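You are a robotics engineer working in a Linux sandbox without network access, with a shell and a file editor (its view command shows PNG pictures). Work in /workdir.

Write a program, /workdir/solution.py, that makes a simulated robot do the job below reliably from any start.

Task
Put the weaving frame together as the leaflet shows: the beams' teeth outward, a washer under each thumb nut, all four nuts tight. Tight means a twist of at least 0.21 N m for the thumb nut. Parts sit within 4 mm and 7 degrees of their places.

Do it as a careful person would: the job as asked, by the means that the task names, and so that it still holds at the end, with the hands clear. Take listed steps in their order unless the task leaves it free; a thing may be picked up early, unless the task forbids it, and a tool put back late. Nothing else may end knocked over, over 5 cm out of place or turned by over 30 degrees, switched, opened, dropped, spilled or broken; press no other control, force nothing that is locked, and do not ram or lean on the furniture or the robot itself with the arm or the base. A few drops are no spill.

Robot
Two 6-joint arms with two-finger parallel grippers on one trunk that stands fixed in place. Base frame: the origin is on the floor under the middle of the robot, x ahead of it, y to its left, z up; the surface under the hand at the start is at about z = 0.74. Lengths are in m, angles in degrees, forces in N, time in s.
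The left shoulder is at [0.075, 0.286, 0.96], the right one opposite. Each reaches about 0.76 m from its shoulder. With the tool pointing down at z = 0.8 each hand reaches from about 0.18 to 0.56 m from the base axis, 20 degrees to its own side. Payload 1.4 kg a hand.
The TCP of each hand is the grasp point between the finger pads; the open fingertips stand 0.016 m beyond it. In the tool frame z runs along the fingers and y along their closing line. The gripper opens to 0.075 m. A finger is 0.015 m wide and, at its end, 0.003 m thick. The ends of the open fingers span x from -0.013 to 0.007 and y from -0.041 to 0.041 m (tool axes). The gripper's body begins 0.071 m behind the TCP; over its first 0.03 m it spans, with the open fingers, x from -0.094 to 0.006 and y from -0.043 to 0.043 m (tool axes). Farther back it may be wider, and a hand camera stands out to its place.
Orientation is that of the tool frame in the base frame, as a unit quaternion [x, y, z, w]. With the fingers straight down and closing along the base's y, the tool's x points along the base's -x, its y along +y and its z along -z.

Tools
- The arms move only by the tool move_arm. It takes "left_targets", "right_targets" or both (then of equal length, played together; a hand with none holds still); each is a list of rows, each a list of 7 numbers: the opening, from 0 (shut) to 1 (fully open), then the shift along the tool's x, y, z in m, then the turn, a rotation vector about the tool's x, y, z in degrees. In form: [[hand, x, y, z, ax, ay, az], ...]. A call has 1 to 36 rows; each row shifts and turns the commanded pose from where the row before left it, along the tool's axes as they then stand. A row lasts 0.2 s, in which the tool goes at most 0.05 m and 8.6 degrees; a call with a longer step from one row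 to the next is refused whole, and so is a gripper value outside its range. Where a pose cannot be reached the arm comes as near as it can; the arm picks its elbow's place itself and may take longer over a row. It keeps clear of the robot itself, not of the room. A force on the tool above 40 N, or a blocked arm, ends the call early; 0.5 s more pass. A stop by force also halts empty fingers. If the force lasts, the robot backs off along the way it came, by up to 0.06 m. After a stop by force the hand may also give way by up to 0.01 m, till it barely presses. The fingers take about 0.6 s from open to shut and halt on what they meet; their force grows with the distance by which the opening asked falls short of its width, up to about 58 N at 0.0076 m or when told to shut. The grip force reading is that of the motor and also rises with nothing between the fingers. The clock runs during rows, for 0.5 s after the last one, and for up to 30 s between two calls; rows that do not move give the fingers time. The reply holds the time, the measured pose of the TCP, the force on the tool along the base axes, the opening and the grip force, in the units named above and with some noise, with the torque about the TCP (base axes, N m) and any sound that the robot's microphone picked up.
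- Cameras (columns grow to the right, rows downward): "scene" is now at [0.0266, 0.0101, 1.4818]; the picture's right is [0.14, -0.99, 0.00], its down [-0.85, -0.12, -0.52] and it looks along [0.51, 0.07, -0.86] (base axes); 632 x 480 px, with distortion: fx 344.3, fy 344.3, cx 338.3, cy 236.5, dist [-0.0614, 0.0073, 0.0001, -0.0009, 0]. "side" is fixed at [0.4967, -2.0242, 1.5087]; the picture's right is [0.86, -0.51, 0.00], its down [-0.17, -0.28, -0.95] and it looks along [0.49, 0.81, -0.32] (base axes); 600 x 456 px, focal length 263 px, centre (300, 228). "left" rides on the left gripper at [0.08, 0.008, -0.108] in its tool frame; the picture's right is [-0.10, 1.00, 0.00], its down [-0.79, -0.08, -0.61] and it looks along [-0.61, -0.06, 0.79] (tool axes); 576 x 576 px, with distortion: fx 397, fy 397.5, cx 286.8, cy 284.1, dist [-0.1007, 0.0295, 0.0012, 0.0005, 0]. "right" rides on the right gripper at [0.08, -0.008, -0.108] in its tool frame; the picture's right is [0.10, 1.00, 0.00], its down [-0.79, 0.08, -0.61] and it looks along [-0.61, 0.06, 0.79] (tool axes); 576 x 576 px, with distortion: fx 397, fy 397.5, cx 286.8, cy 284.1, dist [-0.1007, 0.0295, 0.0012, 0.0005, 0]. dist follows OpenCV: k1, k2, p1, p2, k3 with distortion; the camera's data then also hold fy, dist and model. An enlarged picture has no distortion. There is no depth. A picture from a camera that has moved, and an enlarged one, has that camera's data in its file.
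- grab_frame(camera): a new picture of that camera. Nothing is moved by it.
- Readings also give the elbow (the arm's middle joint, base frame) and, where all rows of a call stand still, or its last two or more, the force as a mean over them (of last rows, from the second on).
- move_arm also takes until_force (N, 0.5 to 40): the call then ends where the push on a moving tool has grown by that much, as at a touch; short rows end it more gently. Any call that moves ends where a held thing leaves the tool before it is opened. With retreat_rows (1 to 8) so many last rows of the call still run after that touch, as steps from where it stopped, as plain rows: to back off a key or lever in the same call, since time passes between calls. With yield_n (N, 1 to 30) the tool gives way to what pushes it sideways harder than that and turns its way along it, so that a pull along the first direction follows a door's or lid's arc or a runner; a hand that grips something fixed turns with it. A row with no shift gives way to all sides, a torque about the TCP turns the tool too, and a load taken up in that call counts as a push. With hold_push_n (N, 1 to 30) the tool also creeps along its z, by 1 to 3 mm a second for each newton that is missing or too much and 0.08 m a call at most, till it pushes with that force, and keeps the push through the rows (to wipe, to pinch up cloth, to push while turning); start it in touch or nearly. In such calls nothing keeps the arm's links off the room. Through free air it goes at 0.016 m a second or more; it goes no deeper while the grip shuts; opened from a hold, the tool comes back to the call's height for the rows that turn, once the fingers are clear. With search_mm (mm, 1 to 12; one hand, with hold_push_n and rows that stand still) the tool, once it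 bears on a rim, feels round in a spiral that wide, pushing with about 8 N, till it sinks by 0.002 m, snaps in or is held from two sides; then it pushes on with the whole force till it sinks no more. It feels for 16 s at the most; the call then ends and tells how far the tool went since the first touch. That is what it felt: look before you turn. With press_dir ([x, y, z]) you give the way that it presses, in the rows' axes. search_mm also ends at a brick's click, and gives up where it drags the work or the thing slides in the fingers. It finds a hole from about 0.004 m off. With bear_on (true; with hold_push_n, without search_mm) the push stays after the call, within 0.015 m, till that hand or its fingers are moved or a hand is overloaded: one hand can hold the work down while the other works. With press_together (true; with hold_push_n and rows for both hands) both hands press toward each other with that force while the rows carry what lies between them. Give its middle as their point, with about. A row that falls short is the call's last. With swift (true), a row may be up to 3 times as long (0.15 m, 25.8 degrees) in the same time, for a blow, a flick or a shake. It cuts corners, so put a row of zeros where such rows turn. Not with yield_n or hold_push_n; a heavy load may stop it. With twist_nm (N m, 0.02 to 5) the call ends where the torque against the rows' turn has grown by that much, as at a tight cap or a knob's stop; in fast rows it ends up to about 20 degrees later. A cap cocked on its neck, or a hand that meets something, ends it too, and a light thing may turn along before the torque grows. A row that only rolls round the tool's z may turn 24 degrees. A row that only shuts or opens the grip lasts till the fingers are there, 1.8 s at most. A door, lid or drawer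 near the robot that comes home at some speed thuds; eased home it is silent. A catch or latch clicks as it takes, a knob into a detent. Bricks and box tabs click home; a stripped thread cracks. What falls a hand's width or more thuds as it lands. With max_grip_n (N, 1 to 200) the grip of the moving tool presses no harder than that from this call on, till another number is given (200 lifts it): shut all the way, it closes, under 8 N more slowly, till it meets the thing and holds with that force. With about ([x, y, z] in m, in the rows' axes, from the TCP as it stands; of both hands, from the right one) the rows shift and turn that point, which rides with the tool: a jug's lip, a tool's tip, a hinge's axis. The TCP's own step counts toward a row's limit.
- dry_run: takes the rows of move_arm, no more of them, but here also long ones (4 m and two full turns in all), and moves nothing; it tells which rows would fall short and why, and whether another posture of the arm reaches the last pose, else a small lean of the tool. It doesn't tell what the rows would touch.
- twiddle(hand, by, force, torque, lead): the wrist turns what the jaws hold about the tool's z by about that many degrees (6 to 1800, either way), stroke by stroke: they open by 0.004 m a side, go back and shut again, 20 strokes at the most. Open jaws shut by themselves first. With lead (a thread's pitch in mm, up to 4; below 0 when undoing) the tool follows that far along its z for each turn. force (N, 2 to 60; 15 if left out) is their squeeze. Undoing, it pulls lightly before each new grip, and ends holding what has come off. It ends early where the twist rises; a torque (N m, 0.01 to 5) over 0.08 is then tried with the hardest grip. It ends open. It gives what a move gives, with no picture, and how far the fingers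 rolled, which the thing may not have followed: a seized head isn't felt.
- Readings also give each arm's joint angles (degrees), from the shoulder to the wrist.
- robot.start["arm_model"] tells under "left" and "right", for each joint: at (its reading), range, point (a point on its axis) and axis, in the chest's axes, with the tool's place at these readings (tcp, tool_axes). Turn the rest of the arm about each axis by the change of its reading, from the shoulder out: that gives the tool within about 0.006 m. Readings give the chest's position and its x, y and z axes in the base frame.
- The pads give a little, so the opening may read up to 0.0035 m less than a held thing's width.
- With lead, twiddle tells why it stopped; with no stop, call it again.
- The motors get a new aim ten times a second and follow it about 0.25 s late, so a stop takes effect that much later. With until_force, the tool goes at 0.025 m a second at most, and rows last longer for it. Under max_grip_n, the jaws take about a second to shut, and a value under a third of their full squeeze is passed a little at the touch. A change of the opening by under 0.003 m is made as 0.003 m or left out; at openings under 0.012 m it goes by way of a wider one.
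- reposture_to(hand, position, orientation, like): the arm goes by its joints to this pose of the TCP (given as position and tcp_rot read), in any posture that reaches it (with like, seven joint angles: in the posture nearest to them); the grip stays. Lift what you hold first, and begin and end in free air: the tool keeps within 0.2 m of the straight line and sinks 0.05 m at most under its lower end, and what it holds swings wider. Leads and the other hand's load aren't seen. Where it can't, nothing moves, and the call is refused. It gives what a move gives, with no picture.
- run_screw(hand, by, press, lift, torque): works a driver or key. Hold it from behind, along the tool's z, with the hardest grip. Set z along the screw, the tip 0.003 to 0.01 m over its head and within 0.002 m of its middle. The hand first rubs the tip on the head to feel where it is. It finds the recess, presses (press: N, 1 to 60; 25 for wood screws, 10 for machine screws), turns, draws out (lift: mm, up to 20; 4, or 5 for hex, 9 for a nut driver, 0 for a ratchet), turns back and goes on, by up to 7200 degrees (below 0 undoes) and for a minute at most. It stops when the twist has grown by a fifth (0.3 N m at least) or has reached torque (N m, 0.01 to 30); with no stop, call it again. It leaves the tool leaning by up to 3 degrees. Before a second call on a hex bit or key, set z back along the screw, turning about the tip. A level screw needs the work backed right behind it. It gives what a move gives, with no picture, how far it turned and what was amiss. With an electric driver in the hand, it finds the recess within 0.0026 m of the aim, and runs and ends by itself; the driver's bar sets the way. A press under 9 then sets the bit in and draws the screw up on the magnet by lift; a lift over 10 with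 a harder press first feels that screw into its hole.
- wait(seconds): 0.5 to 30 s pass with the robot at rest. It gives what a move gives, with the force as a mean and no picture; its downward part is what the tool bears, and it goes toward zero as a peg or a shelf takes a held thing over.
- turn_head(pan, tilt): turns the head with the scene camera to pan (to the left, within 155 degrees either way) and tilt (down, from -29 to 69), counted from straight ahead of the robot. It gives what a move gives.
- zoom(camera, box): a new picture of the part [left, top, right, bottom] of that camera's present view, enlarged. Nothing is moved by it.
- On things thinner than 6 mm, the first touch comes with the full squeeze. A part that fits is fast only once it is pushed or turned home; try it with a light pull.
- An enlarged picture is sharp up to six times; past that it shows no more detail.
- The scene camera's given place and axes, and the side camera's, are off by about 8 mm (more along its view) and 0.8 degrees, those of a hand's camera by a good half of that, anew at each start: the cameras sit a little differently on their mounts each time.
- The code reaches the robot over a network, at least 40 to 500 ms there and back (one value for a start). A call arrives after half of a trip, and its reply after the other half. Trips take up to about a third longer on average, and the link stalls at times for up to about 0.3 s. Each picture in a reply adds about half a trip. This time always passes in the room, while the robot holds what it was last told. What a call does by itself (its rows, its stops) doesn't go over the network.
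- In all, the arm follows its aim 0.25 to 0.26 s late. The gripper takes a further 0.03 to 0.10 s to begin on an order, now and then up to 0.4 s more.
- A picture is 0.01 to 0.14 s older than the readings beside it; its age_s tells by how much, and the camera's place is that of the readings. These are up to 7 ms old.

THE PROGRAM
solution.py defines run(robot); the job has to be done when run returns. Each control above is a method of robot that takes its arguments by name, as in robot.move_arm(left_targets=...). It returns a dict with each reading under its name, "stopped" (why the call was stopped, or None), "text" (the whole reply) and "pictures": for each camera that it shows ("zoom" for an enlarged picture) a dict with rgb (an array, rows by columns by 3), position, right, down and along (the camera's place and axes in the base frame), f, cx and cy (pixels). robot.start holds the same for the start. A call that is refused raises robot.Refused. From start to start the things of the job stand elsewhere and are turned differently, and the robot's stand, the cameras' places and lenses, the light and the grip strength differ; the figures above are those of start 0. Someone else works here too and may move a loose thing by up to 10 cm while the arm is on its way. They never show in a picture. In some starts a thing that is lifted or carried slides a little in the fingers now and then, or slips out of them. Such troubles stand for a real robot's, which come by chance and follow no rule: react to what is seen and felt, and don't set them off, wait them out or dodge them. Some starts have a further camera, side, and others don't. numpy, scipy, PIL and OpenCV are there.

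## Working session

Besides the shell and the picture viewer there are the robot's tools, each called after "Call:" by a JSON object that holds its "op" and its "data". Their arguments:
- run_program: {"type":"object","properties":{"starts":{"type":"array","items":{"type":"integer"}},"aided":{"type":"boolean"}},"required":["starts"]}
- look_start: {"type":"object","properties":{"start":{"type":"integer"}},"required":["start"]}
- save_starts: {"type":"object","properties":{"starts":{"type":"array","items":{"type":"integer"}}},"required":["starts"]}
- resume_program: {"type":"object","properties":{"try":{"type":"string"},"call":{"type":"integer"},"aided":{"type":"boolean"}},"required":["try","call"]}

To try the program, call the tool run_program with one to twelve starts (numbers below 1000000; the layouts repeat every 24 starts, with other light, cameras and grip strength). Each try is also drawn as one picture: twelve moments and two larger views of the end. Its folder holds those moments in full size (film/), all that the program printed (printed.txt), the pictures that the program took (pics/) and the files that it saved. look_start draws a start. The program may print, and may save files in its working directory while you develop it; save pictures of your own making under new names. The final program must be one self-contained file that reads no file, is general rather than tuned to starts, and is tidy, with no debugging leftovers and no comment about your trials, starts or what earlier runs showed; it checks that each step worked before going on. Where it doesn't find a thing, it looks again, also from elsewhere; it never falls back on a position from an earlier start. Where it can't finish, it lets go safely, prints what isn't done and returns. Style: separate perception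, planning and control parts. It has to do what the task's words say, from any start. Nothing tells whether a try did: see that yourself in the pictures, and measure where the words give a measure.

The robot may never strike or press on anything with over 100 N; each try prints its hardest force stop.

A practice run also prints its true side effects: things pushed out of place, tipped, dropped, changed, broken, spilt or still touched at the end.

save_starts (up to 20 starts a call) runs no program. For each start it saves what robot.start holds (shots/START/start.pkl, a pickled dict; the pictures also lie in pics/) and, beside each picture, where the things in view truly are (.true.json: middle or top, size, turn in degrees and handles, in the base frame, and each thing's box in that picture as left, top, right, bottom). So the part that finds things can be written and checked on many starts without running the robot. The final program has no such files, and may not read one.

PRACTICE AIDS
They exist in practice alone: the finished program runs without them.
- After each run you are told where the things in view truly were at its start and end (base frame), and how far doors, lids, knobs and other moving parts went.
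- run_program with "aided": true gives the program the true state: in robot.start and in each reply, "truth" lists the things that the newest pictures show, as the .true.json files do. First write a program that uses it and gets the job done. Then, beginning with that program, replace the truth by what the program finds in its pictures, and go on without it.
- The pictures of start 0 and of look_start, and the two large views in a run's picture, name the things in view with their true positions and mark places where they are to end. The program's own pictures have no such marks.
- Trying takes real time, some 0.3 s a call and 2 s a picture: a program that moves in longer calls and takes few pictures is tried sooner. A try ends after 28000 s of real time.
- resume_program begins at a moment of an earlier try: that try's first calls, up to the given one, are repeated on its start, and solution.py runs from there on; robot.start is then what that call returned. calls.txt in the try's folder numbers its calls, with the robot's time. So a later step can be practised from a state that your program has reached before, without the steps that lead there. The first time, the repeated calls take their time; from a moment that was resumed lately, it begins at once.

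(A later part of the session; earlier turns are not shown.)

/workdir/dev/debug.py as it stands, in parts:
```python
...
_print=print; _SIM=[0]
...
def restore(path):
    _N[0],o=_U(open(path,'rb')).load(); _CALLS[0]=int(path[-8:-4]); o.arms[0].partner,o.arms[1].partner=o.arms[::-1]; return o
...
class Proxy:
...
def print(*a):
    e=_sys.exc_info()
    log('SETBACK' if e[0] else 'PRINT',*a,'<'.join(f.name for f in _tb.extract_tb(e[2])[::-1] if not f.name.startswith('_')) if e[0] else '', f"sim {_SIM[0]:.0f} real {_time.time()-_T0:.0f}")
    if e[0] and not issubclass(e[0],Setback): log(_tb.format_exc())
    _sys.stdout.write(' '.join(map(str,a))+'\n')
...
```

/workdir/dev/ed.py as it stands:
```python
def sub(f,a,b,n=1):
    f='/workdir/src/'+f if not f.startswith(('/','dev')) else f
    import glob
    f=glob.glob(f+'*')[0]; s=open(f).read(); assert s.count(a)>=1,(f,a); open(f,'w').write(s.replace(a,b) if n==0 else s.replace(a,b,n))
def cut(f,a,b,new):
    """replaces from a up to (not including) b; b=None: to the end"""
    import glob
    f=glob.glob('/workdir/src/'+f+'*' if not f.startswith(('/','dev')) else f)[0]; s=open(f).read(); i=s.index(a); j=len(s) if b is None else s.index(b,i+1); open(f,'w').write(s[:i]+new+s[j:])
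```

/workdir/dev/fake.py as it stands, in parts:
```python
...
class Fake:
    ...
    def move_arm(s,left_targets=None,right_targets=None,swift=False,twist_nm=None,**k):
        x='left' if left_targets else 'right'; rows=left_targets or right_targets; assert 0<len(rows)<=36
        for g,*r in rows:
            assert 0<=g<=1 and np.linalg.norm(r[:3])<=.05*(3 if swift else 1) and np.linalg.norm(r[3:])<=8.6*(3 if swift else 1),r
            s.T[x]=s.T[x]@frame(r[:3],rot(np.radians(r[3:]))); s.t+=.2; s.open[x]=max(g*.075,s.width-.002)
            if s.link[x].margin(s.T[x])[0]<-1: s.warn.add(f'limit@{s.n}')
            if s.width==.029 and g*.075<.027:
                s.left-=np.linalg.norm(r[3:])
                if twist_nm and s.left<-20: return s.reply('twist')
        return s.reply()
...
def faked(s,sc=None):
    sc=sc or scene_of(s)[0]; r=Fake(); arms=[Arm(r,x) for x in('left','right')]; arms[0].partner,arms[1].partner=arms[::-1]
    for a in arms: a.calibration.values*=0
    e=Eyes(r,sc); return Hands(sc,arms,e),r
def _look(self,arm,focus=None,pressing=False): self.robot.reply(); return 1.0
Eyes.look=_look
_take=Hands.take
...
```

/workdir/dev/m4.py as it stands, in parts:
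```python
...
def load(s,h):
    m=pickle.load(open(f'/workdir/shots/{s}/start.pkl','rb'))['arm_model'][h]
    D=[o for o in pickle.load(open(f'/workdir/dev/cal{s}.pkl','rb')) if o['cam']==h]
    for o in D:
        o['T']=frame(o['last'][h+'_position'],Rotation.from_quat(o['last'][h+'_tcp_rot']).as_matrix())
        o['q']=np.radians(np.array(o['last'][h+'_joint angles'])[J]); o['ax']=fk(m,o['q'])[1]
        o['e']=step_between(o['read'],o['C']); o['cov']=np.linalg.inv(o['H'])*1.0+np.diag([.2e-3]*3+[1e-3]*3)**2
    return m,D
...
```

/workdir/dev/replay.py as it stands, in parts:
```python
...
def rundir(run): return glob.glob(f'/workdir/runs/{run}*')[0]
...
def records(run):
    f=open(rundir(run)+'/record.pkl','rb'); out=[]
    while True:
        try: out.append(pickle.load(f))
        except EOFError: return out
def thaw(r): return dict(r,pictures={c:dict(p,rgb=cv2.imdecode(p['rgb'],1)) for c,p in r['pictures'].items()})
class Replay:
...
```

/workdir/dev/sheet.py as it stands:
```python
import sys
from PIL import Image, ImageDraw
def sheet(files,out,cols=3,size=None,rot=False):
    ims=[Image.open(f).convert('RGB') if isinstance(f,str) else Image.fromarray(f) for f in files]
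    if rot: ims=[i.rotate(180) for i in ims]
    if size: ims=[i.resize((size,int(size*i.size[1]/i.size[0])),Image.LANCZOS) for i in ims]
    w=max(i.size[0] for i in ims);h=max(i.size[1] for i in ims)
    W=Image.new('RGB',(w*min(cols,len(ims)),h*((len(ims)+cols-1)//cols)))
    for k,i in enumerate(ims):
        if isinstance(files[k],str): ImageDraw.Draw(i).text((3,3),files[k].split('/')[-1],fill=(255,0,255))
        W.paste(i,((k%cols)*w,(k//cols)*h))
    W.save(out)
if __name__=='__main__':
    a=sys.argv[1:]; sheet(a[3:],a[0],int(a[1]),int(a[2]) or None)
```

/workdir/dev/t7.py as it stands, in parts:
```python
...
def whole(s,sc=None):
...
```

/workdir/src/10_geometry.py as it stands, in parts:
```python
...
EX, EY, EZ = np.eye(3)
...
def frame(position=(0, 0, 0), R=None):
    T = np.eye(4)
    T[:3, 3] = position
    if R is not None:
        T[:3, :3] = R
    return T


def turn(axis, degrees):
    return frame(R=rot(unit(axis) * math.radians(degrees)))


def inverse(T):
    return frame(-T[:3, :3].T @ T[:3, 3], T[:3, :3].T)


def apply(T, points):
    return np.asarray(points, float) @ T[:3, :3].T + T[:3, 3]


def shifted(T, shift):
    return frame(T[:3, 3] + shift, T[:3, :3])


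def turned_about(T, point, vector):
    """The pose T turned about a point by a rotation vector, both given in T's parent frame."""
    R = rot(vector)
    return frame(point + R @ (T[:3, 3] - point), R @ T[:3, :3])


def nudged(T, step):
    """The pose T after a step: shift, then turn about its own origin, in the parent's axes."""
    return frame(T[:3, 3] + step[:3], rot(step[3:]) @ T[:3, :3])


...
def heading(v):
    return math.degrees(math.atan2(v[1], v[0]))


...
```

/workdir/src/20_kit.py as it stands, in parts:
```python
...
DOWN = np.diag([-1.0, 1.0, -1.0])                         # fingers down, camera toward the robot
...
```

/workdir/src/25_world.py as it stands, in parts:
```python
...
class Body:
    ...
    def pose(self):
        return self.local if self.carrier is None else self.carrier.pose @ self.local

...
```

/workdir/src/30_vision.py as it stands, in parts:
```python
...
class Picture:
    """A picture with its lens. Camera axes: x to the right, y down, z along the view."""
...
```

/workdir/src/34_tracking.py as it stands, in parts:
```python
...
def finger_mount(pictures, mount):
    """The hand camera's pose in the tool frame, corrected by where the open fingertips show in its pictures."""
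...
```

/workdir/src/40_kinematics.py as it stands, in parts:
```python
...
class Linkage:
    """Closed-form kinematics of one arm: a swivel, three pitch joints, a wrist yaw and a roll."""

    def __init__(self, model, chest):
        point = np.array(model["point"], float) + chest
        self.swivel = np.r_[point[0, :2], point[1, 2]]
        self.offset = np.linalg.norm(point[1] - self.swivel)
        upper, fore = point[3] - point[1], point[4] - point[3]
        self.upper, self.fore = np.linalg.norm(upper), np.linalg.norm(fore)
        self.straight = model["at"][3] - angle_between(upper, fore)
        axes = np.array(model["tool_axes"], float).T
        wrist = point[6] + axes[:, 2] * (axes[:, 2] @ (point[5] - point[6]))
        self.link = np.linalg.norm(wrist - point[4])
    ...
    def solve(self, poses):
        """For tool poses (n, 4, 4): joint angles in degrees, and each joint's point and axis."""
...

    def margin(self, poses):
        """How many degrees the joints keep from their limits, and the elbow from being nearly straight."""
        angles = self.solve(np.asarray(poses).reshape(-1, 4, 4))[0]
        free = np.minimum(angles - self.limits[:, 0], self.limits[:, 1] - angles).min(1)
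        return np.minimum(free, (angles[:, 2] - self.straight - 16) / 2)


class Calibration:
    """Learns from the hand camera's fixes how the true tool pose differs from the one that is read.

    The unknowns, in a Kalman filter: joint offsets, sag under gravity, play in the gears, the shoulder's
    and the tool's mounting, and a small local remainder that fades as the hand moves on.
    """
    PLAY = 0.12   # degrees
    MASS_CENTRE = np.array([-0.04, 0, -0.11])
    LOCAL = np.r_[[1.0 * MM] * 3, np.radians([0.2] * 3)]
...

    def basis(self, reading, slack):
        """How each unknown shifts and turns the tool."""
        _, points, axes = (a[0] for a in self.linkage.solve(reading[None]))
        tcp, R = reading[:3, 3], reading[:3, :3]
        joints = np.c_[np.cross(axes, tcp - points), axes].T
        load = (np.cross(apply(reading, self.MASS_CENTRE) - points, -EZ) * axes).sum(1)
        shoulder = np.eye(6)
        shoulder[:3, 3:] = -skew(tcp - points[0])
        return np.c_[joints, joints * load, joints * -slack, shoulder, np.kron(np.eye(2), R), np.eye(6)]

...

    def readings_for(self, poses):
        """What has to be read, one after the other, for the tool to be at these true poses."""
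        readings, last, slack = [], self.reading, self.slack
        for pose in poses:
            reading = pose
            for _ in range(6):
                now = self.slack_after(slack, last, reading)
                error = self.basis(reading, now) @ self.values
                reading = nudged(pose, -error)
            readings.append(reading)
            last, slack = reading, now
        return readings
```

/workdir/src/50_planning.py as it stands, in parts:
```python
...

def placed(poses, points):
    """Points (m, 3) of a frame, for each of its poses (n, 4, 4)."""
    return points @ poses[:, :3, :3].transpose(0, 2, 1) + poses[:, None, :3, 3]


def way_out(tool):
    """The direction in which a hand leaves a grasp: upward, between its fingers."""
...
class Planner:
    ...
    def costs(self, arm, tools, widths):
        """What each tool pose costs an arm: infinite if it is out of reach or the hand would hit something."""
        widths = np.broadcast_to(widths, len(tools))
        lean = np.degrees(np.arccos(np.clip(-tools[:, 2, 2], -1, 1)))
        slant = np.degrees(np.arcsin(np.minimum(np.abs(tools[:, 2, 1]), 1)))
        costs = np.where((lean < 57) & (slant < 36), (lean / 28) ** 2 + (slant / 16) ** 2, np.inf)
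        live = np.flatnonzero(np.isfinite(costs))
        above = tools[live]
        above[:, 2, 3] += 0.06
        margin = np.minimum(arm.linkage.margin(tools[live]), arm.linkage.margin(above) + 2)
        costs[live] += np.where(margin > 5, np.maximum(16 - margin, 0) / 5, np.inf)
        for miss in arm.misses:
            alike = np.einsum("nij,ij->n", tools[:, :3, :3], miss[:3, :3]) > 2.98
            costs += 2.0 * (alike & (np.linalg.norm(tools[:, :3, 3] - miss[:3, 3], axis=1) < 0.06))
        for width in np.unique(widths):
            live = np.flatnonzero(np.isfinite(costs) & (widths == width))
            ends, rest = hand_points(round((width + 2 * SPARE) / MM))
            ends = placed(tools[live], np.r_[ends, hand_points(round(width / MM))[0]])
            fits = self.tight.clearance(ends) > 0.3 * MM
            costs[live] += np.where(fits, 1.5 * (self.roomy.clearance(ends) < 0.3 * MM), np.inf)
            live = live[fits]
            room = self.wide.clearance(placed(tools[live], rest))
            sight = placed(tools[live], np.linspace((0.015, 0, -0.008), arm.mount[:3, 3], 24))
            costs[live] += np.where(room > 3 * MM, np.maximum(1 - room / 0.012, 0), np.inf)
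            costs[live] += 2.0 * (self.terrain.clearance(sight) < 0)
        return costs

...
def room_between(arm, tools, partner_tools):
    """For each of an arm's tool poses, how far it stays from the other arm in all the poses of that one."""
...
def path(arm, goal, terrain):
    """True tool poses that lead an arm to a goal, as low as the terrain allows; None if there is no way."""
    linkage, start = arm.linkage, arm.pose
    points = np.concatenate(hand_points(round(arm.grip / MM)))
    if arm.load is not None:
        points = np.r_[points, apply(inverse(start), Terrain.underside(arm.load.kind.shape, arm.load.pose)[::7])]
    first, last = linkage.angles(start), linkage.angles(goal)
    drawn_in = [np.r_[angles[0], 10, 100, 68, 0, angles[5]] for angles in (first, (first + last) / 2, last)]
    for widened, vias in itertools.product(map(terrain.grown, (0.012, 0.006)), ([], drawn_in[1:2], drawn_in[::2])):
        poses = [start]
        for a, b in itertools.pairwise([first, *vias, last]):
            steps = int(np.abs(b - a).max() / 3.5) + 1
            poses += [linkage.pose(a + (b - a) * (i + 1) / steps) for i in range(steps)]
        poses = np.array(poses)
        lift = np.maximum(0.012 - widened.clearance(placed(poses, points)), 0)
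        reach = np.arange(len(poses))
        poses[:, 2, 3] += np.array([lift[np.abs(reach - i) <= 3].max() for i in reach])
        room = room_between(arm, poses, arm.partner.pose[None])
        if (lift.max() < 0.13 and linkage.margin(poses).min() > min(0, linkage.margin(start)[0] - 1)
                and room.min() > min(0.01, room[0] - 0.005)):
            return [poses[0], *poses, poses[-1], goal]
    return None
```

```bash
cd /workdir && cat dev/t7.py dev/all7 dev/replay.py dev/debug.py dev/build.sh dev/ed.py; ls runs | tail -12
```

```text
exec(open('/workdir/dev/fake.py').read())
out=[]
_c=Hands.carry
def _c2(self,m):
    p=m.part
    if isinstance(m,Slide): out.append(f"{p.kind.name[:2]}{m.arm.side[0].upper()}{angle_between((p.pose@m.hook)[:3,2],-EZ):.0f}SLIDE{np.round(m.shift[:2]*100).astype(int)}")
    else: out.append(f"{p.kind.name[:2]}{m.arm.side[0].upper()}{angle_between((p.pose@m.grasp)[:3,2],-EZ):.0f}>{'s' if m.place is None else m.place}({m.cost:.0f})")
    _c(self,m)
Hands.carry=_c2
_r=Screwing.run
def _r2(self): out.append(f'T{self.arm.side[0]}{self.plan.span}'); _r(self)
Screwing.run=_r2
def _fa(self,arm,part):
    d=self.scene.terrain([part]).grown(-.003).clearance(Terrain.underside(part.kind.shape,part.pose))
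    if d>0: part.put(shifted(part.pose,-EZ*d))
    return True
Eyes.find_again=_fa
def whole(s,sc=None):
    h,r=faked(s,sc); j=Job(r); j.scene,j.arms,j.eyes,j.hands=h.scene,h.arms,h.eyes,h; out.clear(); t0=time.time()
    try:
        h.clear()
        while j.to_do():
            st=j.to_do()[0]
            j.fill(st) if isinstance(st,Kind) else Screwing(h,st).run()
        h.clear()
    except Setback as e: out.append(f'SETBACK {e}')
    print(s,*out,f'sim {r.t:.0f}s cpu {time.time()-t0:.0f}s',*r.warn,flush=True)
if __name__=='__main__':
  for s in D:
    if not any(a.isdigit() for a in sys.argv) or str(s) in sys.argv: whole(s)
#!/bin/bash
cd /workdir; export OMP_NUM_THREADS=1 OPENBLAS_NUM_THREADS=1; (python3 dev/t7.py 0 1 3 4 6 7 > /tmp/o1 2>&1 &  python3 dev/t7.py 8 10 26 29 33 35 > /tmp/o2 2>&1; wait); cat /tmp/o1 /tmp/o2 | sed -E 's/(be|wa|nu)[LR][0-9]+>[0-9]\([0-3]\) //g'
# usage: exec; replay(run, upto=None) feeds a run's recorded replies to the present code (cwd /tmp/rp)
import glob,pickle,sys,os,time
REPLAY=True
os.makedirs('/tmp/rp',exist_ok=True); os.chdir('/tmp/rp')
for _f in glob.glob('look*'): os.remove(_f)
exec(open('/workdir/dev/lib.py').read())
exec(compile(open('/workdir/dev/debug.py').read(),'/workdir/dev/debug.py','exec'))
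class End(BaseException): pass
def rundir(run): return glob.glob(f'/workdir/runs/{run}*')[0]
@functools.lru_cache(1)
def records(run):
    f=open(rundir(run)+'/record.pkl','rb'); out=[]
    while True:
        try: out.append(pickle.load(f))
        except EOFError: return out
def thaw(r): return dict(r,pictures={c:dict(p,rgb=cv2.imdecode(p['rgb'],1)) for c,p in r['pictures'].items()})
class Replay:
    class Refused(Exception): pass
    def __init__(s,run,skip=0,upto=10**9):
        s.rec=records(run); s.start=thaw(s.rec[0][2]); s.i=0; s.upto=upto; s.arms=[]; s.moved=None
        try: first=int(open(rundir(run)+'/first.txt').read())
        except OSError: first=0
        while skip>first: s.i+=1; skip-=isinstance(s.rec[s.i][2],dict)
    def __getattr__(s,n):
        def g(**k):
            s.i+=1
            if n=='move_arm' and s.i<len(s.rec) and s.rec[s.i][0]!=n: s.i-=1; _CALLS[0]-=1; return thaw(s.moved)
            if n=='grab_frame':
                while s.i<len(s.rec) and s.rec[s.i][0]=='move_arm':
                    s.moved=s.rec[s.i][2]; s.i+=1; _CALLS[0]+=1
                    for a in s.arms: a.note(s.moved)
            if s.i<len(s.rec) and s.rec[s.i][0]=='move_arm': s.moved=s.rec[s.i][2]
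            if s.i>=len(s.rec) or _CALLS[0]>=s.upto: raise End('end of record')
            m,_,r=s.rec[s.i]
            if m!=n: raise End(f'diverged at {_CALLS[0]+1}: {n} vs {m}')
            if isinstance(r,str): raise s.Refused(r)
            return thaw(r)
        return g
def at_snap(run,call,upto=10**9):
    r=Replay(run,call,upto); Proxy(r); h=restore(f'{rundir(run)}/snap{call:04d}.pkl'); r.arms=h.arms; return h
def at_look(run,n):
    eyes,arm,pic,focus,pressing,png=_U(open(f'{rundir(run)}/look{n:03d}.pkl','rb')).load()
    if png is None: png=[r['pictures'][arm.side]['rgb'] for m,k,r in records(run) if m=='grab_frame' and k['camera']==arm.side and np.allclose(r['pictures'][arm.side]['position'],pic.read_pose[:3,3],atol=1e-7)][0]
    pic.rgb=cv2.imdecode(png,1); pic.smooth=cv2.GaussianBlur(pic.rgb.astype(np.float32),(0,0),0.7); eyes.scene.surroundings=Terrain(); _N[0]=n-1
    return eyes,arm,pic,focus,pressing


# ---- development only ----
import time as _time, pickle as _pickle, sys as _sys, traceback as _tb
np.set_printoptions(linewidth=200,suppress=True,precision=1)
_N=[0]; _T0=_time.time(); _ROBOT=[None]; _CALLS=[0]
_LOG=open('log.txt','w'); _REC=None if globals().get('REPLAY') else open('record.pkl','wb')
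_print=print; _SIM=[0]
def log(*a): _print(f'[{_CALLS[0]}]',*a,file=_LOG,flush=True)
def _record(n,k,r):
    if _REC is None: return
    if isinstance(r,dict): r=dict(r,pictures={c:dict(p,rgb=cv2.imencode('.png',np.asarray(p['rgb'],np.uint8),[cv2.IMWRITE_PNG_COMPRESSION,1])[1]) for c,p in (r.get('pictures') or {}).items()})
    _pickle.dump((n,k,r),_REC); _REC.flush()
class _P(_pickle.Pickler):
    def persistent_id(s,o):
        if isinstance(o,Proxy): return 'robot'
        if isinstance(o,Kind): return o.name.upper()
        if isinstance(o,type) and globals().get(o.__name__) is o: return o.__name__
class _PL(_P):
    def persistent_id(s,o):
        if isinstance(o,np.ndarray) and o.nbytes>500000 and o.ndim>1: return 'None'
        return _P.persistent_id(s,o)
class _U(_pickle.Unpickler):
    def persistent_load(s,i): return _ROBOT[0] if i=='robot' else None if i=='None' else globals()[i]
def snapshot(o):
    if _REC is None: return
    for a in o.arms: a.view=None
    with open(f'snap{_CALLS[0]:04d}.pkl','wb') as f: _P(f).dump((_N[0],o))
def restore(path):
    _N[0],o=_U(open(path,'rb')).load(); _CALLS[0]=int(path[-8:-4]); o.arms[0].partner,o.arms[1].partner=o.arms[::-1]; return o
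_NAMES={'toothed warp beam':'beam','heddle block':'block','grooved heddle bar':'bar','weaving comb':'comb','thick washer':'washer','thumb nut':'nut','frame base':'base','weaving frame board':'board'}
class Proxy:
    def __init__(s,r): s._r=r; s.start=r.start; s.Refused=r.Refused; s.last=None; _ROBOT[0]=s; _record('start',{},r.start)
    def __getattr__(s,n):
        f=getattr(s._r,n)
        def g(**k):
            try: r=f(**k)
            except s.Refused as e:
                log('REFUSED',n,e); _record(n,k,str(e)); raise
            _CALLS[0]+=1; s.last=r; _record(n,k,r); _SIM[0]=r.get('time_s',_SIM[0])
            if r.get('stopped'): log('STOP',n,r['stopped'])
            for l in r.get('text','').split('\n'):
                if any(w in l for w in('sound','heard','thud','click','crack')): log('SOUND',l)
            return r
        return g
_go=Eyes.go_over
def _go2(self,arm,picture,focus=None,pressing=False):
    t=_time.time(); pre=arm.calibration.estimate()[0]; fp=None if focus is None else focus.local
    m=None; _LAST[:]=0,0,0,0
    if _REC is not None:
        with open(f'look{_N[0]+1:03d}.pkl','wb') as f: _PL(f).dump((self,arm,picture,focus,pressing,cv2.imencode('.png',picture.rgb,[cv2.IMWRITE_PNG_COMPRESSION,1])[1]))
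    try:
        m=_go(self,arm,picture,focus,pressing); return m
    finally:
        st=step_between(pre,arm.pose); _N[0]+=1; txt=''
        if focus is not None:
            d=step_between(fp,focus.local); txt=f'm {m if m is None else round(m,2)} d {np.linalg.norm(d[:3])*1000:.1f}/{np.degrees(np.linalg.norm(d[3:])):.1f}'
            if focus.carrier is not None and focus.kind.places:
                pl=min(range(len(focus.kind.places)),key=lambda i:np.linalg.norm(self.scene.place_pose(focus.kind,i)[:3,3]-focus.pose[:3,3]))
                g=focus.kind.nearest(self.scene.place_pose(focus.kind,pl),focus.pose); e=step_between(g,focus.pose)
                if np.linalg.norm(e[:2])<.01: txt+=f' P {e[:3]*1000} {np.degrees(np.linalg.norm(e[3:])):.1f}'
        log(f'{arm.side[0]}{_N[0]}{"z"*int(picture.focal[0]>500)} {_LAST[0]:.2f}/{_LAST[1]:.0f} b{_LAST[2]:.1f}/{_LAST[3]:.0f} t {np.linalg.norm(st[:3])*1000:.1f}/{np.degrees(np.linalg.norm(st[3:])):.1f}',txt)
        C=arm.pose@arm.mount; Ci=inverse(C); sc=self.scene
        bodies=[sc.board,sc.base]+sc.parts; scen=[(b.kind.shape,Ci@b.pose,-1e-4) for b in bodies]+[(arm.shape,inverse(arm.mount),.8e-3)]
        im=picture.rgb.copy()
        for b,(s_,T,_) in zip(bodies,scen):
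            if picture.may_show(s_,T):
                for p in Trace(picture,s_,T,scen,5).pixels: cv2.circle(im,tuple(np.round(p*16).astype(int).tolist()),12,(0,255,0) if b is focus else (255,0,255),-1,cv2.LINE_AA,4)
        for p in picture.project(apply(inverse(arm.mount),np.concatenate([s.corners for s in arm.shape.solids[:2]]))): cv2.circle(im,tuple(np.round(p*16).astype(int).tolist()),24,(0,255,255),-1,cv2.LINE_AA,4)
        cv2.imwrite(f'look{_N[0]:03d}.jpg',im[...,::-1])
Eyes.go_over=_go2
_LAST=[0,0,0,0]; _run=Fit.run
def _run2(self,s):
    r=_run(self,s)
    if len(self.things)>1 and self.viewer.support>_LAST[0]: _LAST[:]=self.viewer.support,self.viewer.count,self.things[1].presence,self.things[1].count
    return r
Fit.run=_run2
_carry=Hands.carry
def _carry2(self,m):
    snapshot(self)
    if isinstance(m,Slide):
        log('SLIDE',m.arm.side,m.part.kind.name,m.part.middle*1000,'by',m.shift*1000,'lean %.0f'%angle_between((m.part.pose@m.hook)[:3,2],-EZ)); _carry(self,m); log('slid to',m.part.middle*1000,m.part.level); return
    T=m.part.pose@m.grasp
    log('MOVE',m.arm.side,m.part.kind.name,'from',m.part.middle*1000,'cost %.1f'%m.cost,'lean %.0f'%angle_between(T[:3,2],-EZ),'w',m.width,'to',m.place if m.stopover is None else (m.stopover[:3,3]*1000,round(heading(m.stopover[:3,0])),round(angle_between(m.stopover[:3,2],EZ))),f't={_time.time()-_T0:.0f}')
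    return _carry(self,m)
Hands.carry=_carry2
_survey=Eyes.survey
def _survey2(self):
    t=_time.time(); _survey(self)
    log('SURVEY %.0fs'%(_time.time()-t),'base',self.scene.base.pose[:2,3]*1000,'; '.join(f"{p.kind.name}{'' if p.level else '~'} {np.round(p.middle*1000).astype(int)}" for p in self.scene.loose()),'seated',len(self.scene.seated()))
    h=self.scene.terrain().heights; cv2.imwrite('terrain.png',np.clip((h[::-1,::-1]-.73)*2000,0,255).astype(np.uint8))
Eyes.survey=_survey2
_play=Arm.play
def _play2(self,rows,trust,**k):
    _play(self,rows,trust,**k)
    if _sys._getframe(1).f_code.co_name=='tighten' and self.twist>.15: log('T',self.twist,self.opening)
    if 'twist_nm' in k:
        r=self.robot.last; s=self.side; log(f"S {len(rows)} {'swift' if k.get('swift') else ''} o{r[s+'_opening']*1000:.1f} T{r[s+'_wrist_torque'][2]} F{np.array(r[s+'_contact_force'])} H{r[self.partner.side+'_contact_force'][2]} t{r['time_s']:.0f}/{_time.time()-_T0:.0f}")
Arm.play=_play2
_srun=Screwing.run
def _srun2(self):
    snapshot(self.hands); p=self.plan; log('SCREW',self.nut.place,p.arm.side,p.span,'lean %.0f'%angle_between(p.grasp[:3,2],-EZ),'hold',p.hold[:3,3]*1000,'cost %.1f'%p.cost); return _srun(self)
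Screwing.run=_srun2
_fa=Eyes.find_again
def _fa2(self,arm,part):
    t=_time.time(); a=part.pose; ok=_fa(self,arm,part); log(ok,'FOUND AGAIN %.0f/%.0f'%(gap(a,part.kind.nearest(part.pose,a))[0]*1000,gap(a,part.kind.nearest(part.pose,a))[1]),part.level,'%.0fs'%(_time.time()-t))
    return ok
Eyes.find_again=_fa2
def print(*a):
    e=_sys.exc_info()
    log('SETBACK' if e[0] else 'PRINT',*a,'<'.join(f.name for f in _tb.extract_tb(e[2])[::-1] if not f.name.startswith('_')) if e[0] else '', f"sim {_SIM[0]:.0f} real {_time.time()-_T0:.0f}")
    if e[0] and not issubclass(e[0],Setback): log(_tb.format_exc())
    _sys.stdout.write(' '.join(map(str,a))+'\n')
_realrun=run
def run(robot):
    robot=Proxy(robot)
    if robot.start['time_s']==0: return _realrun(robot)
    path=open('/workdir/dev/resume.txt').read().strip(); h=restore(path); open('first.txt','w').write(str(_CALLS[0]))
    for a in h.arms:
        old=a.reading; a.note(robot.start); log('resync',gap(old,a.reading))
        if gap(old,a.reading)[0]>.003: a.aim=a.reading
    j=Job.__new__(Job); j.robot,j.scene,j.arms,j.eyes,j.hands,j.calibrated=robot,h.scene,h.arms,h.eyes,h,True
    lo=j.look_over
    def once(): j.look_over=lo
    j.look_over=once; j.work(); h.clear(); j.report()
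#!/bin/bash
# build.sh [extra dev files]: joins src/*.py (and dev files) into solution.py
cd /workdir; python3 - "$@" <<'P'
import glob,sys
parts=[open(f).read().strip('\n') for f in sorted(glob.glob('src/*.py'))+sys.argv[1:]]
open('solution.py','w').write('\n\n\n'.join(parts)+'\n')
compile(open('solution.py').read(),'solution.py','exec')
P
def sub(f,a,b,n=1):
    f='/workdir/src/'+f if not f.startswith(('/','dev')) else f
    import glob
    f=glob.glob(f+'*')[0]; s=open(f).read(); assert s.count(a)>=1,(f,a); open(f,'w').write(s.replace(a,b) if n==0 else s.replace(a,b,n))
def cut(f,a,b,new):
    """replaces from a up to (not including) b; b=None: to the end"""
    import glob
    f=glob.glob('/workdir/src/'+f+'*' if not f.startswith(('/','dev')) else f)[0]; s=open(f).read(); i=s.index(a); j=len(s) if b is None else s.index(b,i+1); open(f,'w').write(s[:i]+new+s[j:])
032_start26
032_start29
032_start33
032_start56
033_start34
033_start35
033_start49
033_start51
033_start52
033_start54
033_start55
033_start80
```

```bash
cd /workdir && python3 - <<'P'
import sys; sys.path.insert(0,'/workdir/dev')
from ed import *
cut('40','    def margin(self, poses):','class Calibration:','''    def margin(self, angles):
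        """For joint angles (n, 6): how many degrees they keep from their limits, and the elbow from being straight."""
        free = np.minimum(angles - self.limits[:, 0], self.limits[:, 1] - angles).min(1)
        return np.minimum(free, (angles[:, 2] - self.straight - self.LEAST_BEND) / 2)


''')
sub('40','''a wrist yaw and a roll."""

''','''a wrist yaw and a roll."""
    LEAST_BEND = 20   # degrees; with a straighter elbow the arm swings about its aim

''')
sub('40','''    def basis(self, reading, slack):''','''    def loads(self, poses, points, axes):
        """For tool poses (n, 4, 4) and their joints: the lever by which the hand's weight turns each joint."""
        return (np.cross(placed(poses, self.MASS_CENTRE[None]) - points, -EZ) * axes).sum(2)

    def basis(self, reading, slack):''')
sub('40','''        load = (np.cross(apply(reading, self.MASS_CENTRE) - points, -EZ) * axes).sum(1)
''','''        load = self.loads(reading[None], points, axes)[0]
''')
sub('40','''    def readings_for(self, poses):''','''    def margin(self, poses):
        """The joints' margin as they will be read with the tool at each of these true poses."""
        offsets, sags, _, shoulder, mount, _ = self.values.reshape(6, 6)
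        shoulder = turned_about(frame(shoulder[:3]), self.linkage.swivel, shoulder[3:])
        poses = inverse(shoulder) @ poses @ inverse(nudged(np.eye(4), mount))
        angles, points, axes = self.linkage.solve(poses)
        return self.linkage.margin(angles - np.degrees(offsets + sags * self.loads(poses, points, axes)))

    def readings_for(self, poses):''')
sub('50','''def placed(poses, points):
    """Points (m, 3) of a frame, for each of its poses (n, 4, 4)."""
    return points @ poses[:, :3, :3].transpose(0, 2, 1) + poses[:, None, :3, 3]


''','')
sub('10','''def shifted(T, shift):''','''def placed(poses, points):
    """Points (m, 3) of a frame, for each of its poses (n, 4, 4)."""
    return points @ poses[:, :3, :3].transpose(0, 2, 1) + poses[:, None, :3, 3]


def shifted(T, shift):''')
sub('50','''        margin = np.minimum(arm.linkage.margin(tools[live]), arm.linkage.margin(above) + 2)
        costs[live] += np.where(margin > 5, np.maximum(16 - margin, 0) / 5, np.inf)''','''        margin = np.minimum(arm.calibration.margin(tools[live]), arm.calibration.margin(above) + 2)
        costs[live] += np.where(margin > 4, np.maximum(14 - margin, 0) / 5, np.inf)''')
sub('50','''        room = room_between(arm, poses, arm.partner.pose[None])
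        if (lift.max() < 0.13 and linkage.margin(poses).min() > min(0, linkage.margin(start)[0] - 1)
                and room.min() > min(0.01, room[0] - 0.005)):''','''        room, margin = room_between(arm, poses, arm.partner.pose[None]), arm.calibration.margin(poses)
        if lift.max() < 0.13 and margin.min() > min(0, margin[0] - 1) and room.min() > min(0.01, room[0] - 0.005):''')
sub('dev/fake.py','s.link[x].margin(s.T[x])[0]<-1','s.link[x].margin(s.link[x].angles(s.T[x])[None])[0]<-2')
P
dev/build.sh && cat dev/lib.py | head -20 && cat > dev/margins.py <<'P'
exec(open('/workdir/dev/replay.py').read())
import random
for run in ['032_start33','033_start34','033_start49','033_start51','033_start55','032_start26']:
    r=Replay(run); Proxy(r)
    f=sorted(glob.glob(rundir(run)+'/snap*.pkl'))[3]; h=restore(f)
    for a in h.arms:
        L=a.linkage; rng=np.random.default_rng(0); out=[]
        for _ in range(3000):
            p=np.array([rng.uniform(.3,.62),L.swivel[1]+rng.uniform(-.35,.35),rng.uniform(.77,.85)])
            T=frame(p,(turn(EZ,heading(p-L.swivel))@turn(EY,-rng.uniform(0,50))@turn(EZ,rng.uniform(-50,50)))[:3,:3]@DOWN)
            m=a.calibration.margin(T[None])[0]
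            if 0<m<6:
                q=L.angles(a.calibration.readings_for([T])[0])
                out.append((m,L.margin(q[None])[0],L.margin(L.angles(T)[None])[0]))
        o=np.array(out); _print(run,a.side,len(o),'exact-approx',np.percentile(o[:,1]-o[:,0],[0,5,50,95,100]),'exact-true',np.percentile(o[:,1]-o[:,2],[0,50,100]))
P
python3 dev/margins.py
```

```text
import glob,pickle,sys,time,json,os
sys.path.insert(0,'/workdir/dev')
for _f in sorted(glob.glob('/workdir/src/*.py')): exec(compile(open(_f).read(),_f,'exec'))
np.set_printoptions(linewidth=200,suppress=True,precision=2)
from sheet import sheet
NAMES={'toothed warp beam':BEAM,'heddle block':BLOCK,'grooved heddle bar':BAR,'weaving comb':COMB,'thick washer':WASHER,'thumb nut':NUT,'frame base':BASE,'weaving frame board':BOARD}
def true_pose(t):
    k=NAMES[t['name']]; T=frame(t['centre'])@turn(EZ,t['yaw']+90)
    return T@frame(-k.shape.centre)
def draw(pic,C,items,im=None,col=(255,0,255)):
    im=pic.rgb.copy() if im is None else im; Ci=inverse(C); sc=[(s,Ci@T,-1e-4) for s,T in items]
    for s,T,_ in sc:
        if pic.may_show(s,T):
            for p in Trace(pic,s,T,sc,4).pixels: cv2.circle(im,tuple(np.round(p*16).astype(int).tolist()),10,col,-1,cv2.LINE_AA,4)
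    return im
032_start33 left 80 exact-approx [-0.1 -0.1 -0.   0.   0. ] exact-true [-3.6 -0.4  2.5]
032_start33 right 79 exact-approx [-0.3 -0.3 -0.1  0.1  0.2] exact-true [-8.9 -7.2  4.3]
033_start34 left 84 exact-approx [-0.2 -0.2 -0.1  0.1  0.1] exact-true [-9.3 -7.2  4.3]
033_start34 right 81 exact-approx [-0.  -0.   0.1  0.1  0.1] exact-true [-1.2 -0.4  1.2]
033_start49 left 82 exact-approx [-0.1 -0.1  0.   0.1  0.1] exact-true [-5.7 -4.4  2.9]
033_start49 right 80 exact-approx [-0. -0.  0.  0.  0.] exact-true [-1.4 -0.2  1.2]
033_start51 left 70 exact-approx [-1.1 -0.9 -0.5  0.   0.2] exact-true [-11.6  -8.4   2.5]
033_start51 right 92 exact-approx [-0. -0.  0.  0.  0.] exact-true [-2.4  3.7  6.6]
033_start55 left 90 exact-approx [-0.2 -0.1  0.2  0.4  0.4] exact-true [-1.8  3.7  9.2]
033_start55 right 97 exact-approx [-0.  -0.   0.   0.1  0.1] exact-true [-1.4  2.4  5.2]
032_start26 left 93 exact-approx [-0.1 -0.1  0.2  0.3  0.4] exact-true [-1.9  3.3 11.1]
032_start26 right 79 exact-approx [-0. -0. -0.  0.  0.] exact-true [-4.5  8.6 14.2]
```

```bash
cd /workdir && cat > dev/advsave.py <<'P'
exec(open('/workdir/dev/replay.py').read())
out={}
for run,i in [('033_start51',0),('032_start33',1)]:
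    r=Replay(run); Proxy(r); h=restore(sorted(glob.glob(rundir(run)+'/snap*.pkl'))[3]); v=h.arms[i].calibration.values.copy(); v[30:]=0; out[i]=v; _print(np.degrees(v[:12]),v[18:21]*1000,v[24:27]*1000)
pickle.dump(out,open('/workdir/dev/adverse.pkl','wb'))
P
python3 dev/advsave.py && python3 - <<'P'
import sys; sys.path.insert(0,'/workdir/dev')
from ed import *
sub('dev/fake.py','''    for a in arms: a.calibration.values*=0
''','''    for a in arms: a.calibration.values*=0
    if os.environ.get('ADV'):
        for a,v in zip(arms,pickle.load(open('/workdir/dev/adverse.pkl','rb')).values()): a.calibration.values=v.copy()
''')
P
time ADV=1 dev/all7
```

```text
[ 0.8  2.7 -4.  -3.4 -2.4 -1.7  0.   0.8  1.2  4.9 12.4  1.5] [-25.8   4.2   4.4] [ 0.9 -2.4  1.5]
[ 0.2 -0.3 -0.2 -3.6 -0.5  4.9  0.   1.3  0.7  2.9 10.1  1.5] [-20.3  -7.2  -1.6] [-1.5 -0.2  0.9]
0 beL42>0(4) beL10>s(9) waR35>1(5) SETBACK the washer cannot be set down as it is held sim 142s cpu 2s
1 beL10>s(9) waL35>0(5) waR10>s(15) waL35>1(6) waR28>s(12) nuL42>1(4) nuR0>s(6) Tl60 SETBACK a nut cannot be reached for turning sim 579s cpu 9s
3 beL10>s(9) waR10>s(13) waL28>0(4) blR28SLIDE[-10  -4] SETBACK no washer can be taken to its place sim 231s cpu 6s
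4 beL0>s(15) beR0>s(8) waR0>s(11) waR35>2(4) nuR35>2(4) Tl90 Tr120 Tl120 Tr90 coR20>s(3) blR45>0(6) blR41>s(10) blL0>1(0) baL20>0(1) coL45>0(5) sim 1017s cpu 17s
6 beL10>s(9) waR10>s(12) waL28>0(4) SETBACK no washer can be taken to its place sim 192s cpu 4s
7 blR48SLIDE[2 1] blR49SLIDE[2 1] beL10>s(15) beL10>s(8) waR10>s(12) waL28>0(4) blR42SLIDE[2 0] SETBACK no washer can be taken to its place sim 279s cpu 32s
8 beL20>s(8) blR4>s(4) waL35>2(5) nuR6>2(6) Tl120 Tr60 Tr120 Tl120 blL0>0(0) blR35>1(7) baL0>0(0) coR12>s(6) coL0>0(0) sim 990s cpu 17s
10 beL48>0(9) beL10>s(8) waR35>1(4) waR10>s(13) waL35>0(5) waR35>2(4) nuR35>1(4) nuL42>0(6) nuR35>2(4) Tr60 Tl120 Tr120 Tl90 blR45>0(6) blR24>1(1) baL35>0(3) coR42>0(6) sim 996s cpu 13s
26 beL10>s(7) waR0>s(9) Tl120 Tr120 Tl120 Tr120 blR12>0(2) blR0>1(0) baL20>0(1) coR28>0(2) sim 950s cpu 13s
29 beL0>s(7) waL35>1(4) waR10>s(10) Tr30 Tl120 Tr120 Tl90 blL45>0(5) blL35>1(4) baL10>0(0) coR28>s(8) coL0>0(0) sim 1014s cpu 14s
33 blR12>s(2) beL42>0(4) beL10>s(9) waR35>1(5) SETBACK the washer cannot be set down as it is held sim 181s cpu 4s
35 beL35>0(5) beL0>s(7) waR0>s(11) waL10>0(4) Tr120 Tl90 Tr90 Tl120 blR35>0(4) blR24>1(2) baL28>0(2) coR35>0(4) sim 959s cpu 13s
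real	1m13.015s
user	2m20.709s
sys	0m2.718s
```

```bash
cd /workdir && python3 - <<'P'
import sys; sys.path.insert(0,'/workdir/dev')
from ed import *
sub('40','''        """For joint angles (n, 6): how many degrees they keep from their limits, and the elbow from being straight."""
        free = np.minimum(angles - self.limits[:, 0], self.limits[:, 1] - angles).min(1)
        return np.minimum(free, (angles[:, 2] - self.straight - self.LEAST_BEND) / 2)''','''        """For joint angles (n, 6): how many degrees they have to spare; the elbow's count half."""
        free = np.minimum(angles - self.limits[:, 0], self.limits[:, 1] - angles).min(1) - 1
        return np.minimum(free, (angles[:, 2] - self.straight - self.LEAST_BEND) / 2)''')
sub('40','LEAST_BEND = 20 ','LEAST_BEND = 16 ')
sub('50','''np.where(margin > 4, np.maximum(14 - margin, 0) / 5, np.inf)''','''np.interp(margin, (2, 6, 16), (8, 2, 0), left=np.inf)''')
sub('50','''arm.calibration.margin(above) + 2)''','''arm.calibration.margin(above) + 2)''')
sub('dev/fake.py',"a.calibration.values=v.copy()","a.calibration.values=v.copy(); a.calibration.values[18]=-float(os.environ['ADV'])/1000")
P
ADV=5 dev/all7; echo; ADV=22 dev/all7 | grep -c SETBACK
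```

```text
0 beL35>0(4) beL0>s(8) waR35>1(4) waR10>s(12) waL28>0(4) blR31>s(4) waR10>s(11) nuR35>1(4) Tl90 Tl120 Tr120 Tr60 blR55>0(10) blR24>1(1) baL28>0(2) coR48>0(8) sim 1042s cpu 17s
1 beL10>s(9) waL35>1(8) waR20>s(11) nuR0>s(6) Tl90 Tr30 Tl120 Tr90 blL35>0(3) blR43SLIDE[-9  0] blR20SLIDE[-4 -2] blR42>1(10) baL20>0(1) coR35>s(9) coL0>0(0) sim 1081s cpu 16s
3 beL0>s(10) waL35>0(7) waR10>s(15) waL35>1(6) waR20>s(11) nuL42>1(4) Tl90 Tr60 Tl120 Tr120 blR12>s(10) blL35>0(3) blR28SLIDE[-6 -2] blR45>s(12) blL0>1(0) baL20>0(1) coR28>s(10) coL0>0(0) sim 1118s cpu 18s
4 beL0>s(14) beR0>s(8) waR0>s(10) nuR35>2(4) Tl90 Tr120 Tl120 Tr90 blR35>0(8) blR41>s(10) blL0>1(0) baL10>0(1) coR42>0(5) sim 1004s cpu 16s
6 beL0>s(9) waL35>0(7) waR10>s(15) waL35>1(6) waR20>s(11) nuR29>1(5) nuR0>s(7) Tl90 Tr60 Tl120 Tr120 blL35>0(4) blR35>1(3) baL20>0(1) coR28>s(10) coL0>0(0) sim 1090s cpu 16s
7 beL0>s(13) waL35>0(7) waR10>s(15) waL35>1(6) waR20>s(11) nuL42>1(4) nuR10>s(7) Tl90 Tl120 Tr120 Tr60 blR45>s(33) blR35>0(12) coR28>s(4) blR38>s(25) blR35>1(7) baL20>0(1) coL45>0(5) sim 1111s cpu 20s
8 beL10>s(7) blR4>s(4) nuR6>2(5) Tl120 Tr90 Tr120 Tl120 blL12>0(0) blR35>1(7) baL0>0(0) coR0>s(6) coL0>0(0) sim 973s cpu 17s
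10 beL42>0(6) beL0>s(8) waR0>s(12) waL28>0(4) nuL42>0(5) Tr60 Tl120 Tr120 Tl90 blR45>0(5) blR24>1(1) baL28>0(3) coR42>0(5) sim 983s cpu 13s
26 beL10>s(7) waL35>0(5) Tl120 Tr120 Tl120 Tr120 blR24>0(2) blR0>1(0) baL10>0(0) coR24>0(2) sim 914s cpu 12s
29 beL0>s(8) waL35>2(7) Tr60 Tl120 Tr120 Tl90 blL35>0(3) blR35>1(3) baL10>0(0) coR20>s(8) coL0>0(0) sim 972s cpu 13s
33 blR0>s(2) beL35>0(4) beL10>s(7) waR35>1(4) waR10>s(12) waL28>0(4) waR10>s(10) nuL35>0(4) nuR35>1(4) nuR42>2(5) Tl90 Tr120 Tl120 Tr60 blR55>0(10) blR24>1(1) baL28>0(2) coR48>0(8) sim 1027s cpu 17s
35 beL35>0(4) beL0>s(7) waR0>s(10) Tr120 Tl90 Tr90 Tl120 blR35>0(3) blR24>1(1) baL20>0(1) coR35>0(3) sim 964s cpu 13s

4
```

```bash
cd /workdir && ls runs | tr '\n' ' '; cat > dev/t10.py <<'P'
# whole job in the kinematic fake, from a real run's first snapshot (its scene and calibration)
exec(open('/workdir/dev/t7.py').read().split("if __name__")[0])
class _U(pickle.Unpickler):
    def persistent_load(s,i): return None if i in('robot','None') else globals()[i]
for run in sys.argv[1:]:
    fs=sorted(glob.glob(f'/workdir/runs/{run}*/snap*.pkl'))
    h0=_U(open(fs[0],'rb')).load()[1]; h1=_U(open(fs[min(4,len(fs)-1)],'rb')).load()[1]
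    _f=globals().get('_faked') or faked; _faked=_f
    def faked(s,sc=None):
        h,r=_faked(s,sc)
        for a,b in zip(h.arms,h1.arms): a.calibration.values=b.calibration.values.copy(); a.calibration.values[30:]=0
        return h,r
    whole(run,h0.scene)
P
export OMP_NUM_THREADS=1 OPENBLAS_NUM_THREADS=1; (python3 dev/t10.py 032_start26 032_start29 032_start33 032_start56 033_start34 033_start35 > /tmp/o1 2>&1 & python3 dev/t10.py 033_start49 033_start51 033_start52 033_start54 033_start55 033_start80 > /tmp/o2 2>&1; wait);  cat /tmp/o1 /tmp/o2 | sed -E 's/(be|wa|nu)[LR][0-9]+>[0-9]\([0-3]\) //g'
```

```text
002_start0 003_start0 004_start11 004_start2 005_start11 006_start11 006_start2 006_start5 006_start9 007_start11 008_start11 008_start2 009_start0 009_start1 009_start10 009_start26 009_start29 009_start3 009_start33 009_start35 009_start4 009_start6 009_start7 009_start8 010_start0 011_start0 012_start0 013_start0 014_start0 015_start0 016_start0 017_start0 018_start0 019_start0 020_start0 021_start0 022_start0 023_start0 024_start0 025_start0 026_start0 027_start0 028_start0 028_start1 028_start3 028_start7 029_start0 029_start1 029_start3 029_start7 030_start24 030_start25 030_start27 030_start31 031_start28 031_start30 031_start32 031_start48 032_start26 032_start29 032_start33 032_start56 033_start34 033_start35 033_start49 033_start51 033_start52 033_start54 033_start55 033_start80 032_start26 beL10>s(8) waR35>0(4) Tl120 Tl120 Tr120 Tr120 blR24>0(1) blR0>1(0) baL10>0(0) coR20>0(1) sim 912s cpu 12s
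032_start29 beL10>s(7) waR10>s(10) Tl120 Tr120 Tr60 Tl120 blL35>0(3) blR35>1(3) baL0>0(0) coR20>s(8) coL0>0(0) sim 997s cpu 13s
032_start33 beL28>0(6) beL0>s(7) waR35>1(5) waR10>s(12) waL28>0(4) waR10>s(10) nuR42>1(4) nuR42>2(5) Tl90 Tr60 Tl120 Tr120 blL35>0(5) blR24>1(2) baL20>0(1) coR48>0(8) sim 1006s cpu 13s
032_start56 beL10>s(9) blR4>s(4) nuR6>2(5) Tl120 Tr120 Tr90 Tl120 blL0>0(0) blR35>1(7) baL0>0(0) coR0>s(6) coL0>0(0) sim 984s cpu 15s
033_start34 beL48>0(8) beL10>s(9) waR0>s(13) waL35>0(5) waR35>2(5) nuL35>0(4) Tl90 Tr60 Tl120 Tr120 blR45>0(5) blR24>1(1) baL35>0(3) coR42>0(4) sim 976s cpu 12s
033_start35 beL10>s(7) waR0>s(10) Tl90 Tr90 Tl120 Tr120 blR35>0(3) blR24>1(1) baL20>0(1) coR28>0(2) sim 962s cpu 11s
033_start49 beL10>s(9) waL35>0(4) waR10>s(14) waL35>1(6) waR20>s(11) nuL35>1(4) nuR0>s(6) Tl90 Tr30 Tl120 Tr90 blL35>0(3) blR43SLIDE[-9  0] blR20SLIDE[-4 -2] blR42>1(10) baL20>0(1) coR28>s(10) coL12>0(0) sim 1137s cpu 16s
033_start51 beL10>s(14) waR35>1(5) waR0>s(12) waL28>0(4) waR20>s(11) nuR42>1(4) nuR48>2(6) Tl60 Tr60 Tr120 Tl120 blR0>s(10) blL35>0(4) blR20SLIDE[-6  0] blR45>s(12) blL12>1(0) baL20>0(2) coR28>s(9) coL12>0(1) sim 1112s cpu 16s
033_start52 beL0>s(18) beR10>s(11) beL35>1(4) waR0>s(11) Tl90 Tr120 Tl120 Tr90 blR35>0(5) blR41>s(10) blL0>1(0) baL20>0(1) coR42>0(5) sim 1027s cpu 14s
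033_start54 beL0>s(10) waR35>1(5) waR0>s(12) waL28>0(4) waR0>s(10) nuR48>2(7) Tl90 Tr60 Tl120 Tr120 blL35>0(4) blR35>1(3) baL20>0(1) coR28>s(9) coL0>0(0) sim 1045s cpu 13s
033_start55 beL0>s(17) beL10>s(10) waR35>1(4) waL35>0(5) waR10>s(10) nuL35>1(4) nuR48>2(6) Tl90 Tr60 Tl120 Tr120 blR45>s(23) blR35>0(9) coR28>s(4) blR38>s(19) blR35>1(6) baL10>0(1) coL35>0(4) sim 1064s cpu 17s
033_start80 beL0>s(16) beR20>s(10) blR15>s(5) Tl120 Tr60 Tr120 Tl120 blL0>0(0) blR45>s(12) blL0>1(0) baL1>0(0) coR0>s(6) coL0>0(0) sim 1071s cpu 15s
```

```bash
cd /workdir && cat > dev/mounts.py <<'P'
exec(open('/workdir/dev/replay.py').read())
sets=[]
for d in sorted(glob.glob('/workdir/runs/03*')+glob.glob('/workdir/runs/029*')):
    run=os.path.basename(d)
    try: rec=records(run)
    except Exception as e: _print(run,e); continue
    start=rec[0][2]
    for side in ('left','right'):
        mount=inverse(frame(start[side+'_position'],Rotation.from_quat(start[side+'_tcp_rot']).as_matrix()))@Picture(thaw(start)['pictures'][side]).read_pose
        g=[(i,r) for i,(m,k,r) in enumerate(rec) if m=='grab_frame' and k['camera']==side]
        idx=[j for j,(i,r) in enumerate(g) if r[side+'_opening']>.073]
        groups=[idx[a:a+5] for a in range(len(idx)-4) if idx[a+4]-idx[a]==4 and (a==0 or idx[a-1]!=idx[a]-1)]
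        for gr in groups: sets.append((run,side,gr[0],mount,[g[j][1]['pictures'][side] for j in gr]))
pickle.dump(sets,open('/workdir/dev/mountsets.pkl','wb')); _print(len(sets))
P
python3 dev/mounts.py; cat > dev/mounts2.py <<'P'
exec(open('/workdir/dev/lib.py').read())
sets=pickle.load(open('/workdir/dev/mountsets.pkl','rb'))
np.set_printoptions(precision=1)
for run,side,j,mount,ps in sets:
    pics=[Picture(dict(p,rgb=cv2.imdecode(p['rgb'],1))) for p in ps]
    m=finger_mount(pics,mount); o=[]
    for p in pics:
        try: x=finger_mount([p,p],mount)
        except Exception: x=None
        o.append('-' if x is None or m is None else '%.1f'%(np.linalg.norm(x[:3,3]-m[:3,3])*1000))
    print(run[4:],side[0],j,None if m is None else (m-mount)[:3,3]*1000,*o)
P
python3 dev/mounts2.py
```

```text
Traceback (most recent call last):
  File "/workdir/dev/mounts.py", line 11, in <module>
    idx=[j for j,(i,r) in enumerate(g) if r[side+'_opening']>.073]
                                          ~^^^^^^^^^^^^^^^^^
KeyError: 'left_opening'
Traceback (most recent call last):
  File "/workdir/dev/mounts2.py", line 2, in <module>
    sets=pickle.load(open('/workdir/dev/mountsets.pkl','rb'))
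                     ~~~~^^^^^^^^^^^^^^^^^^^^^^^^^^^^^^^^^^^
FileNotFoundError: [Errno 2] No such file or directory: '/workdir/dev/mountsets.pkl'
```

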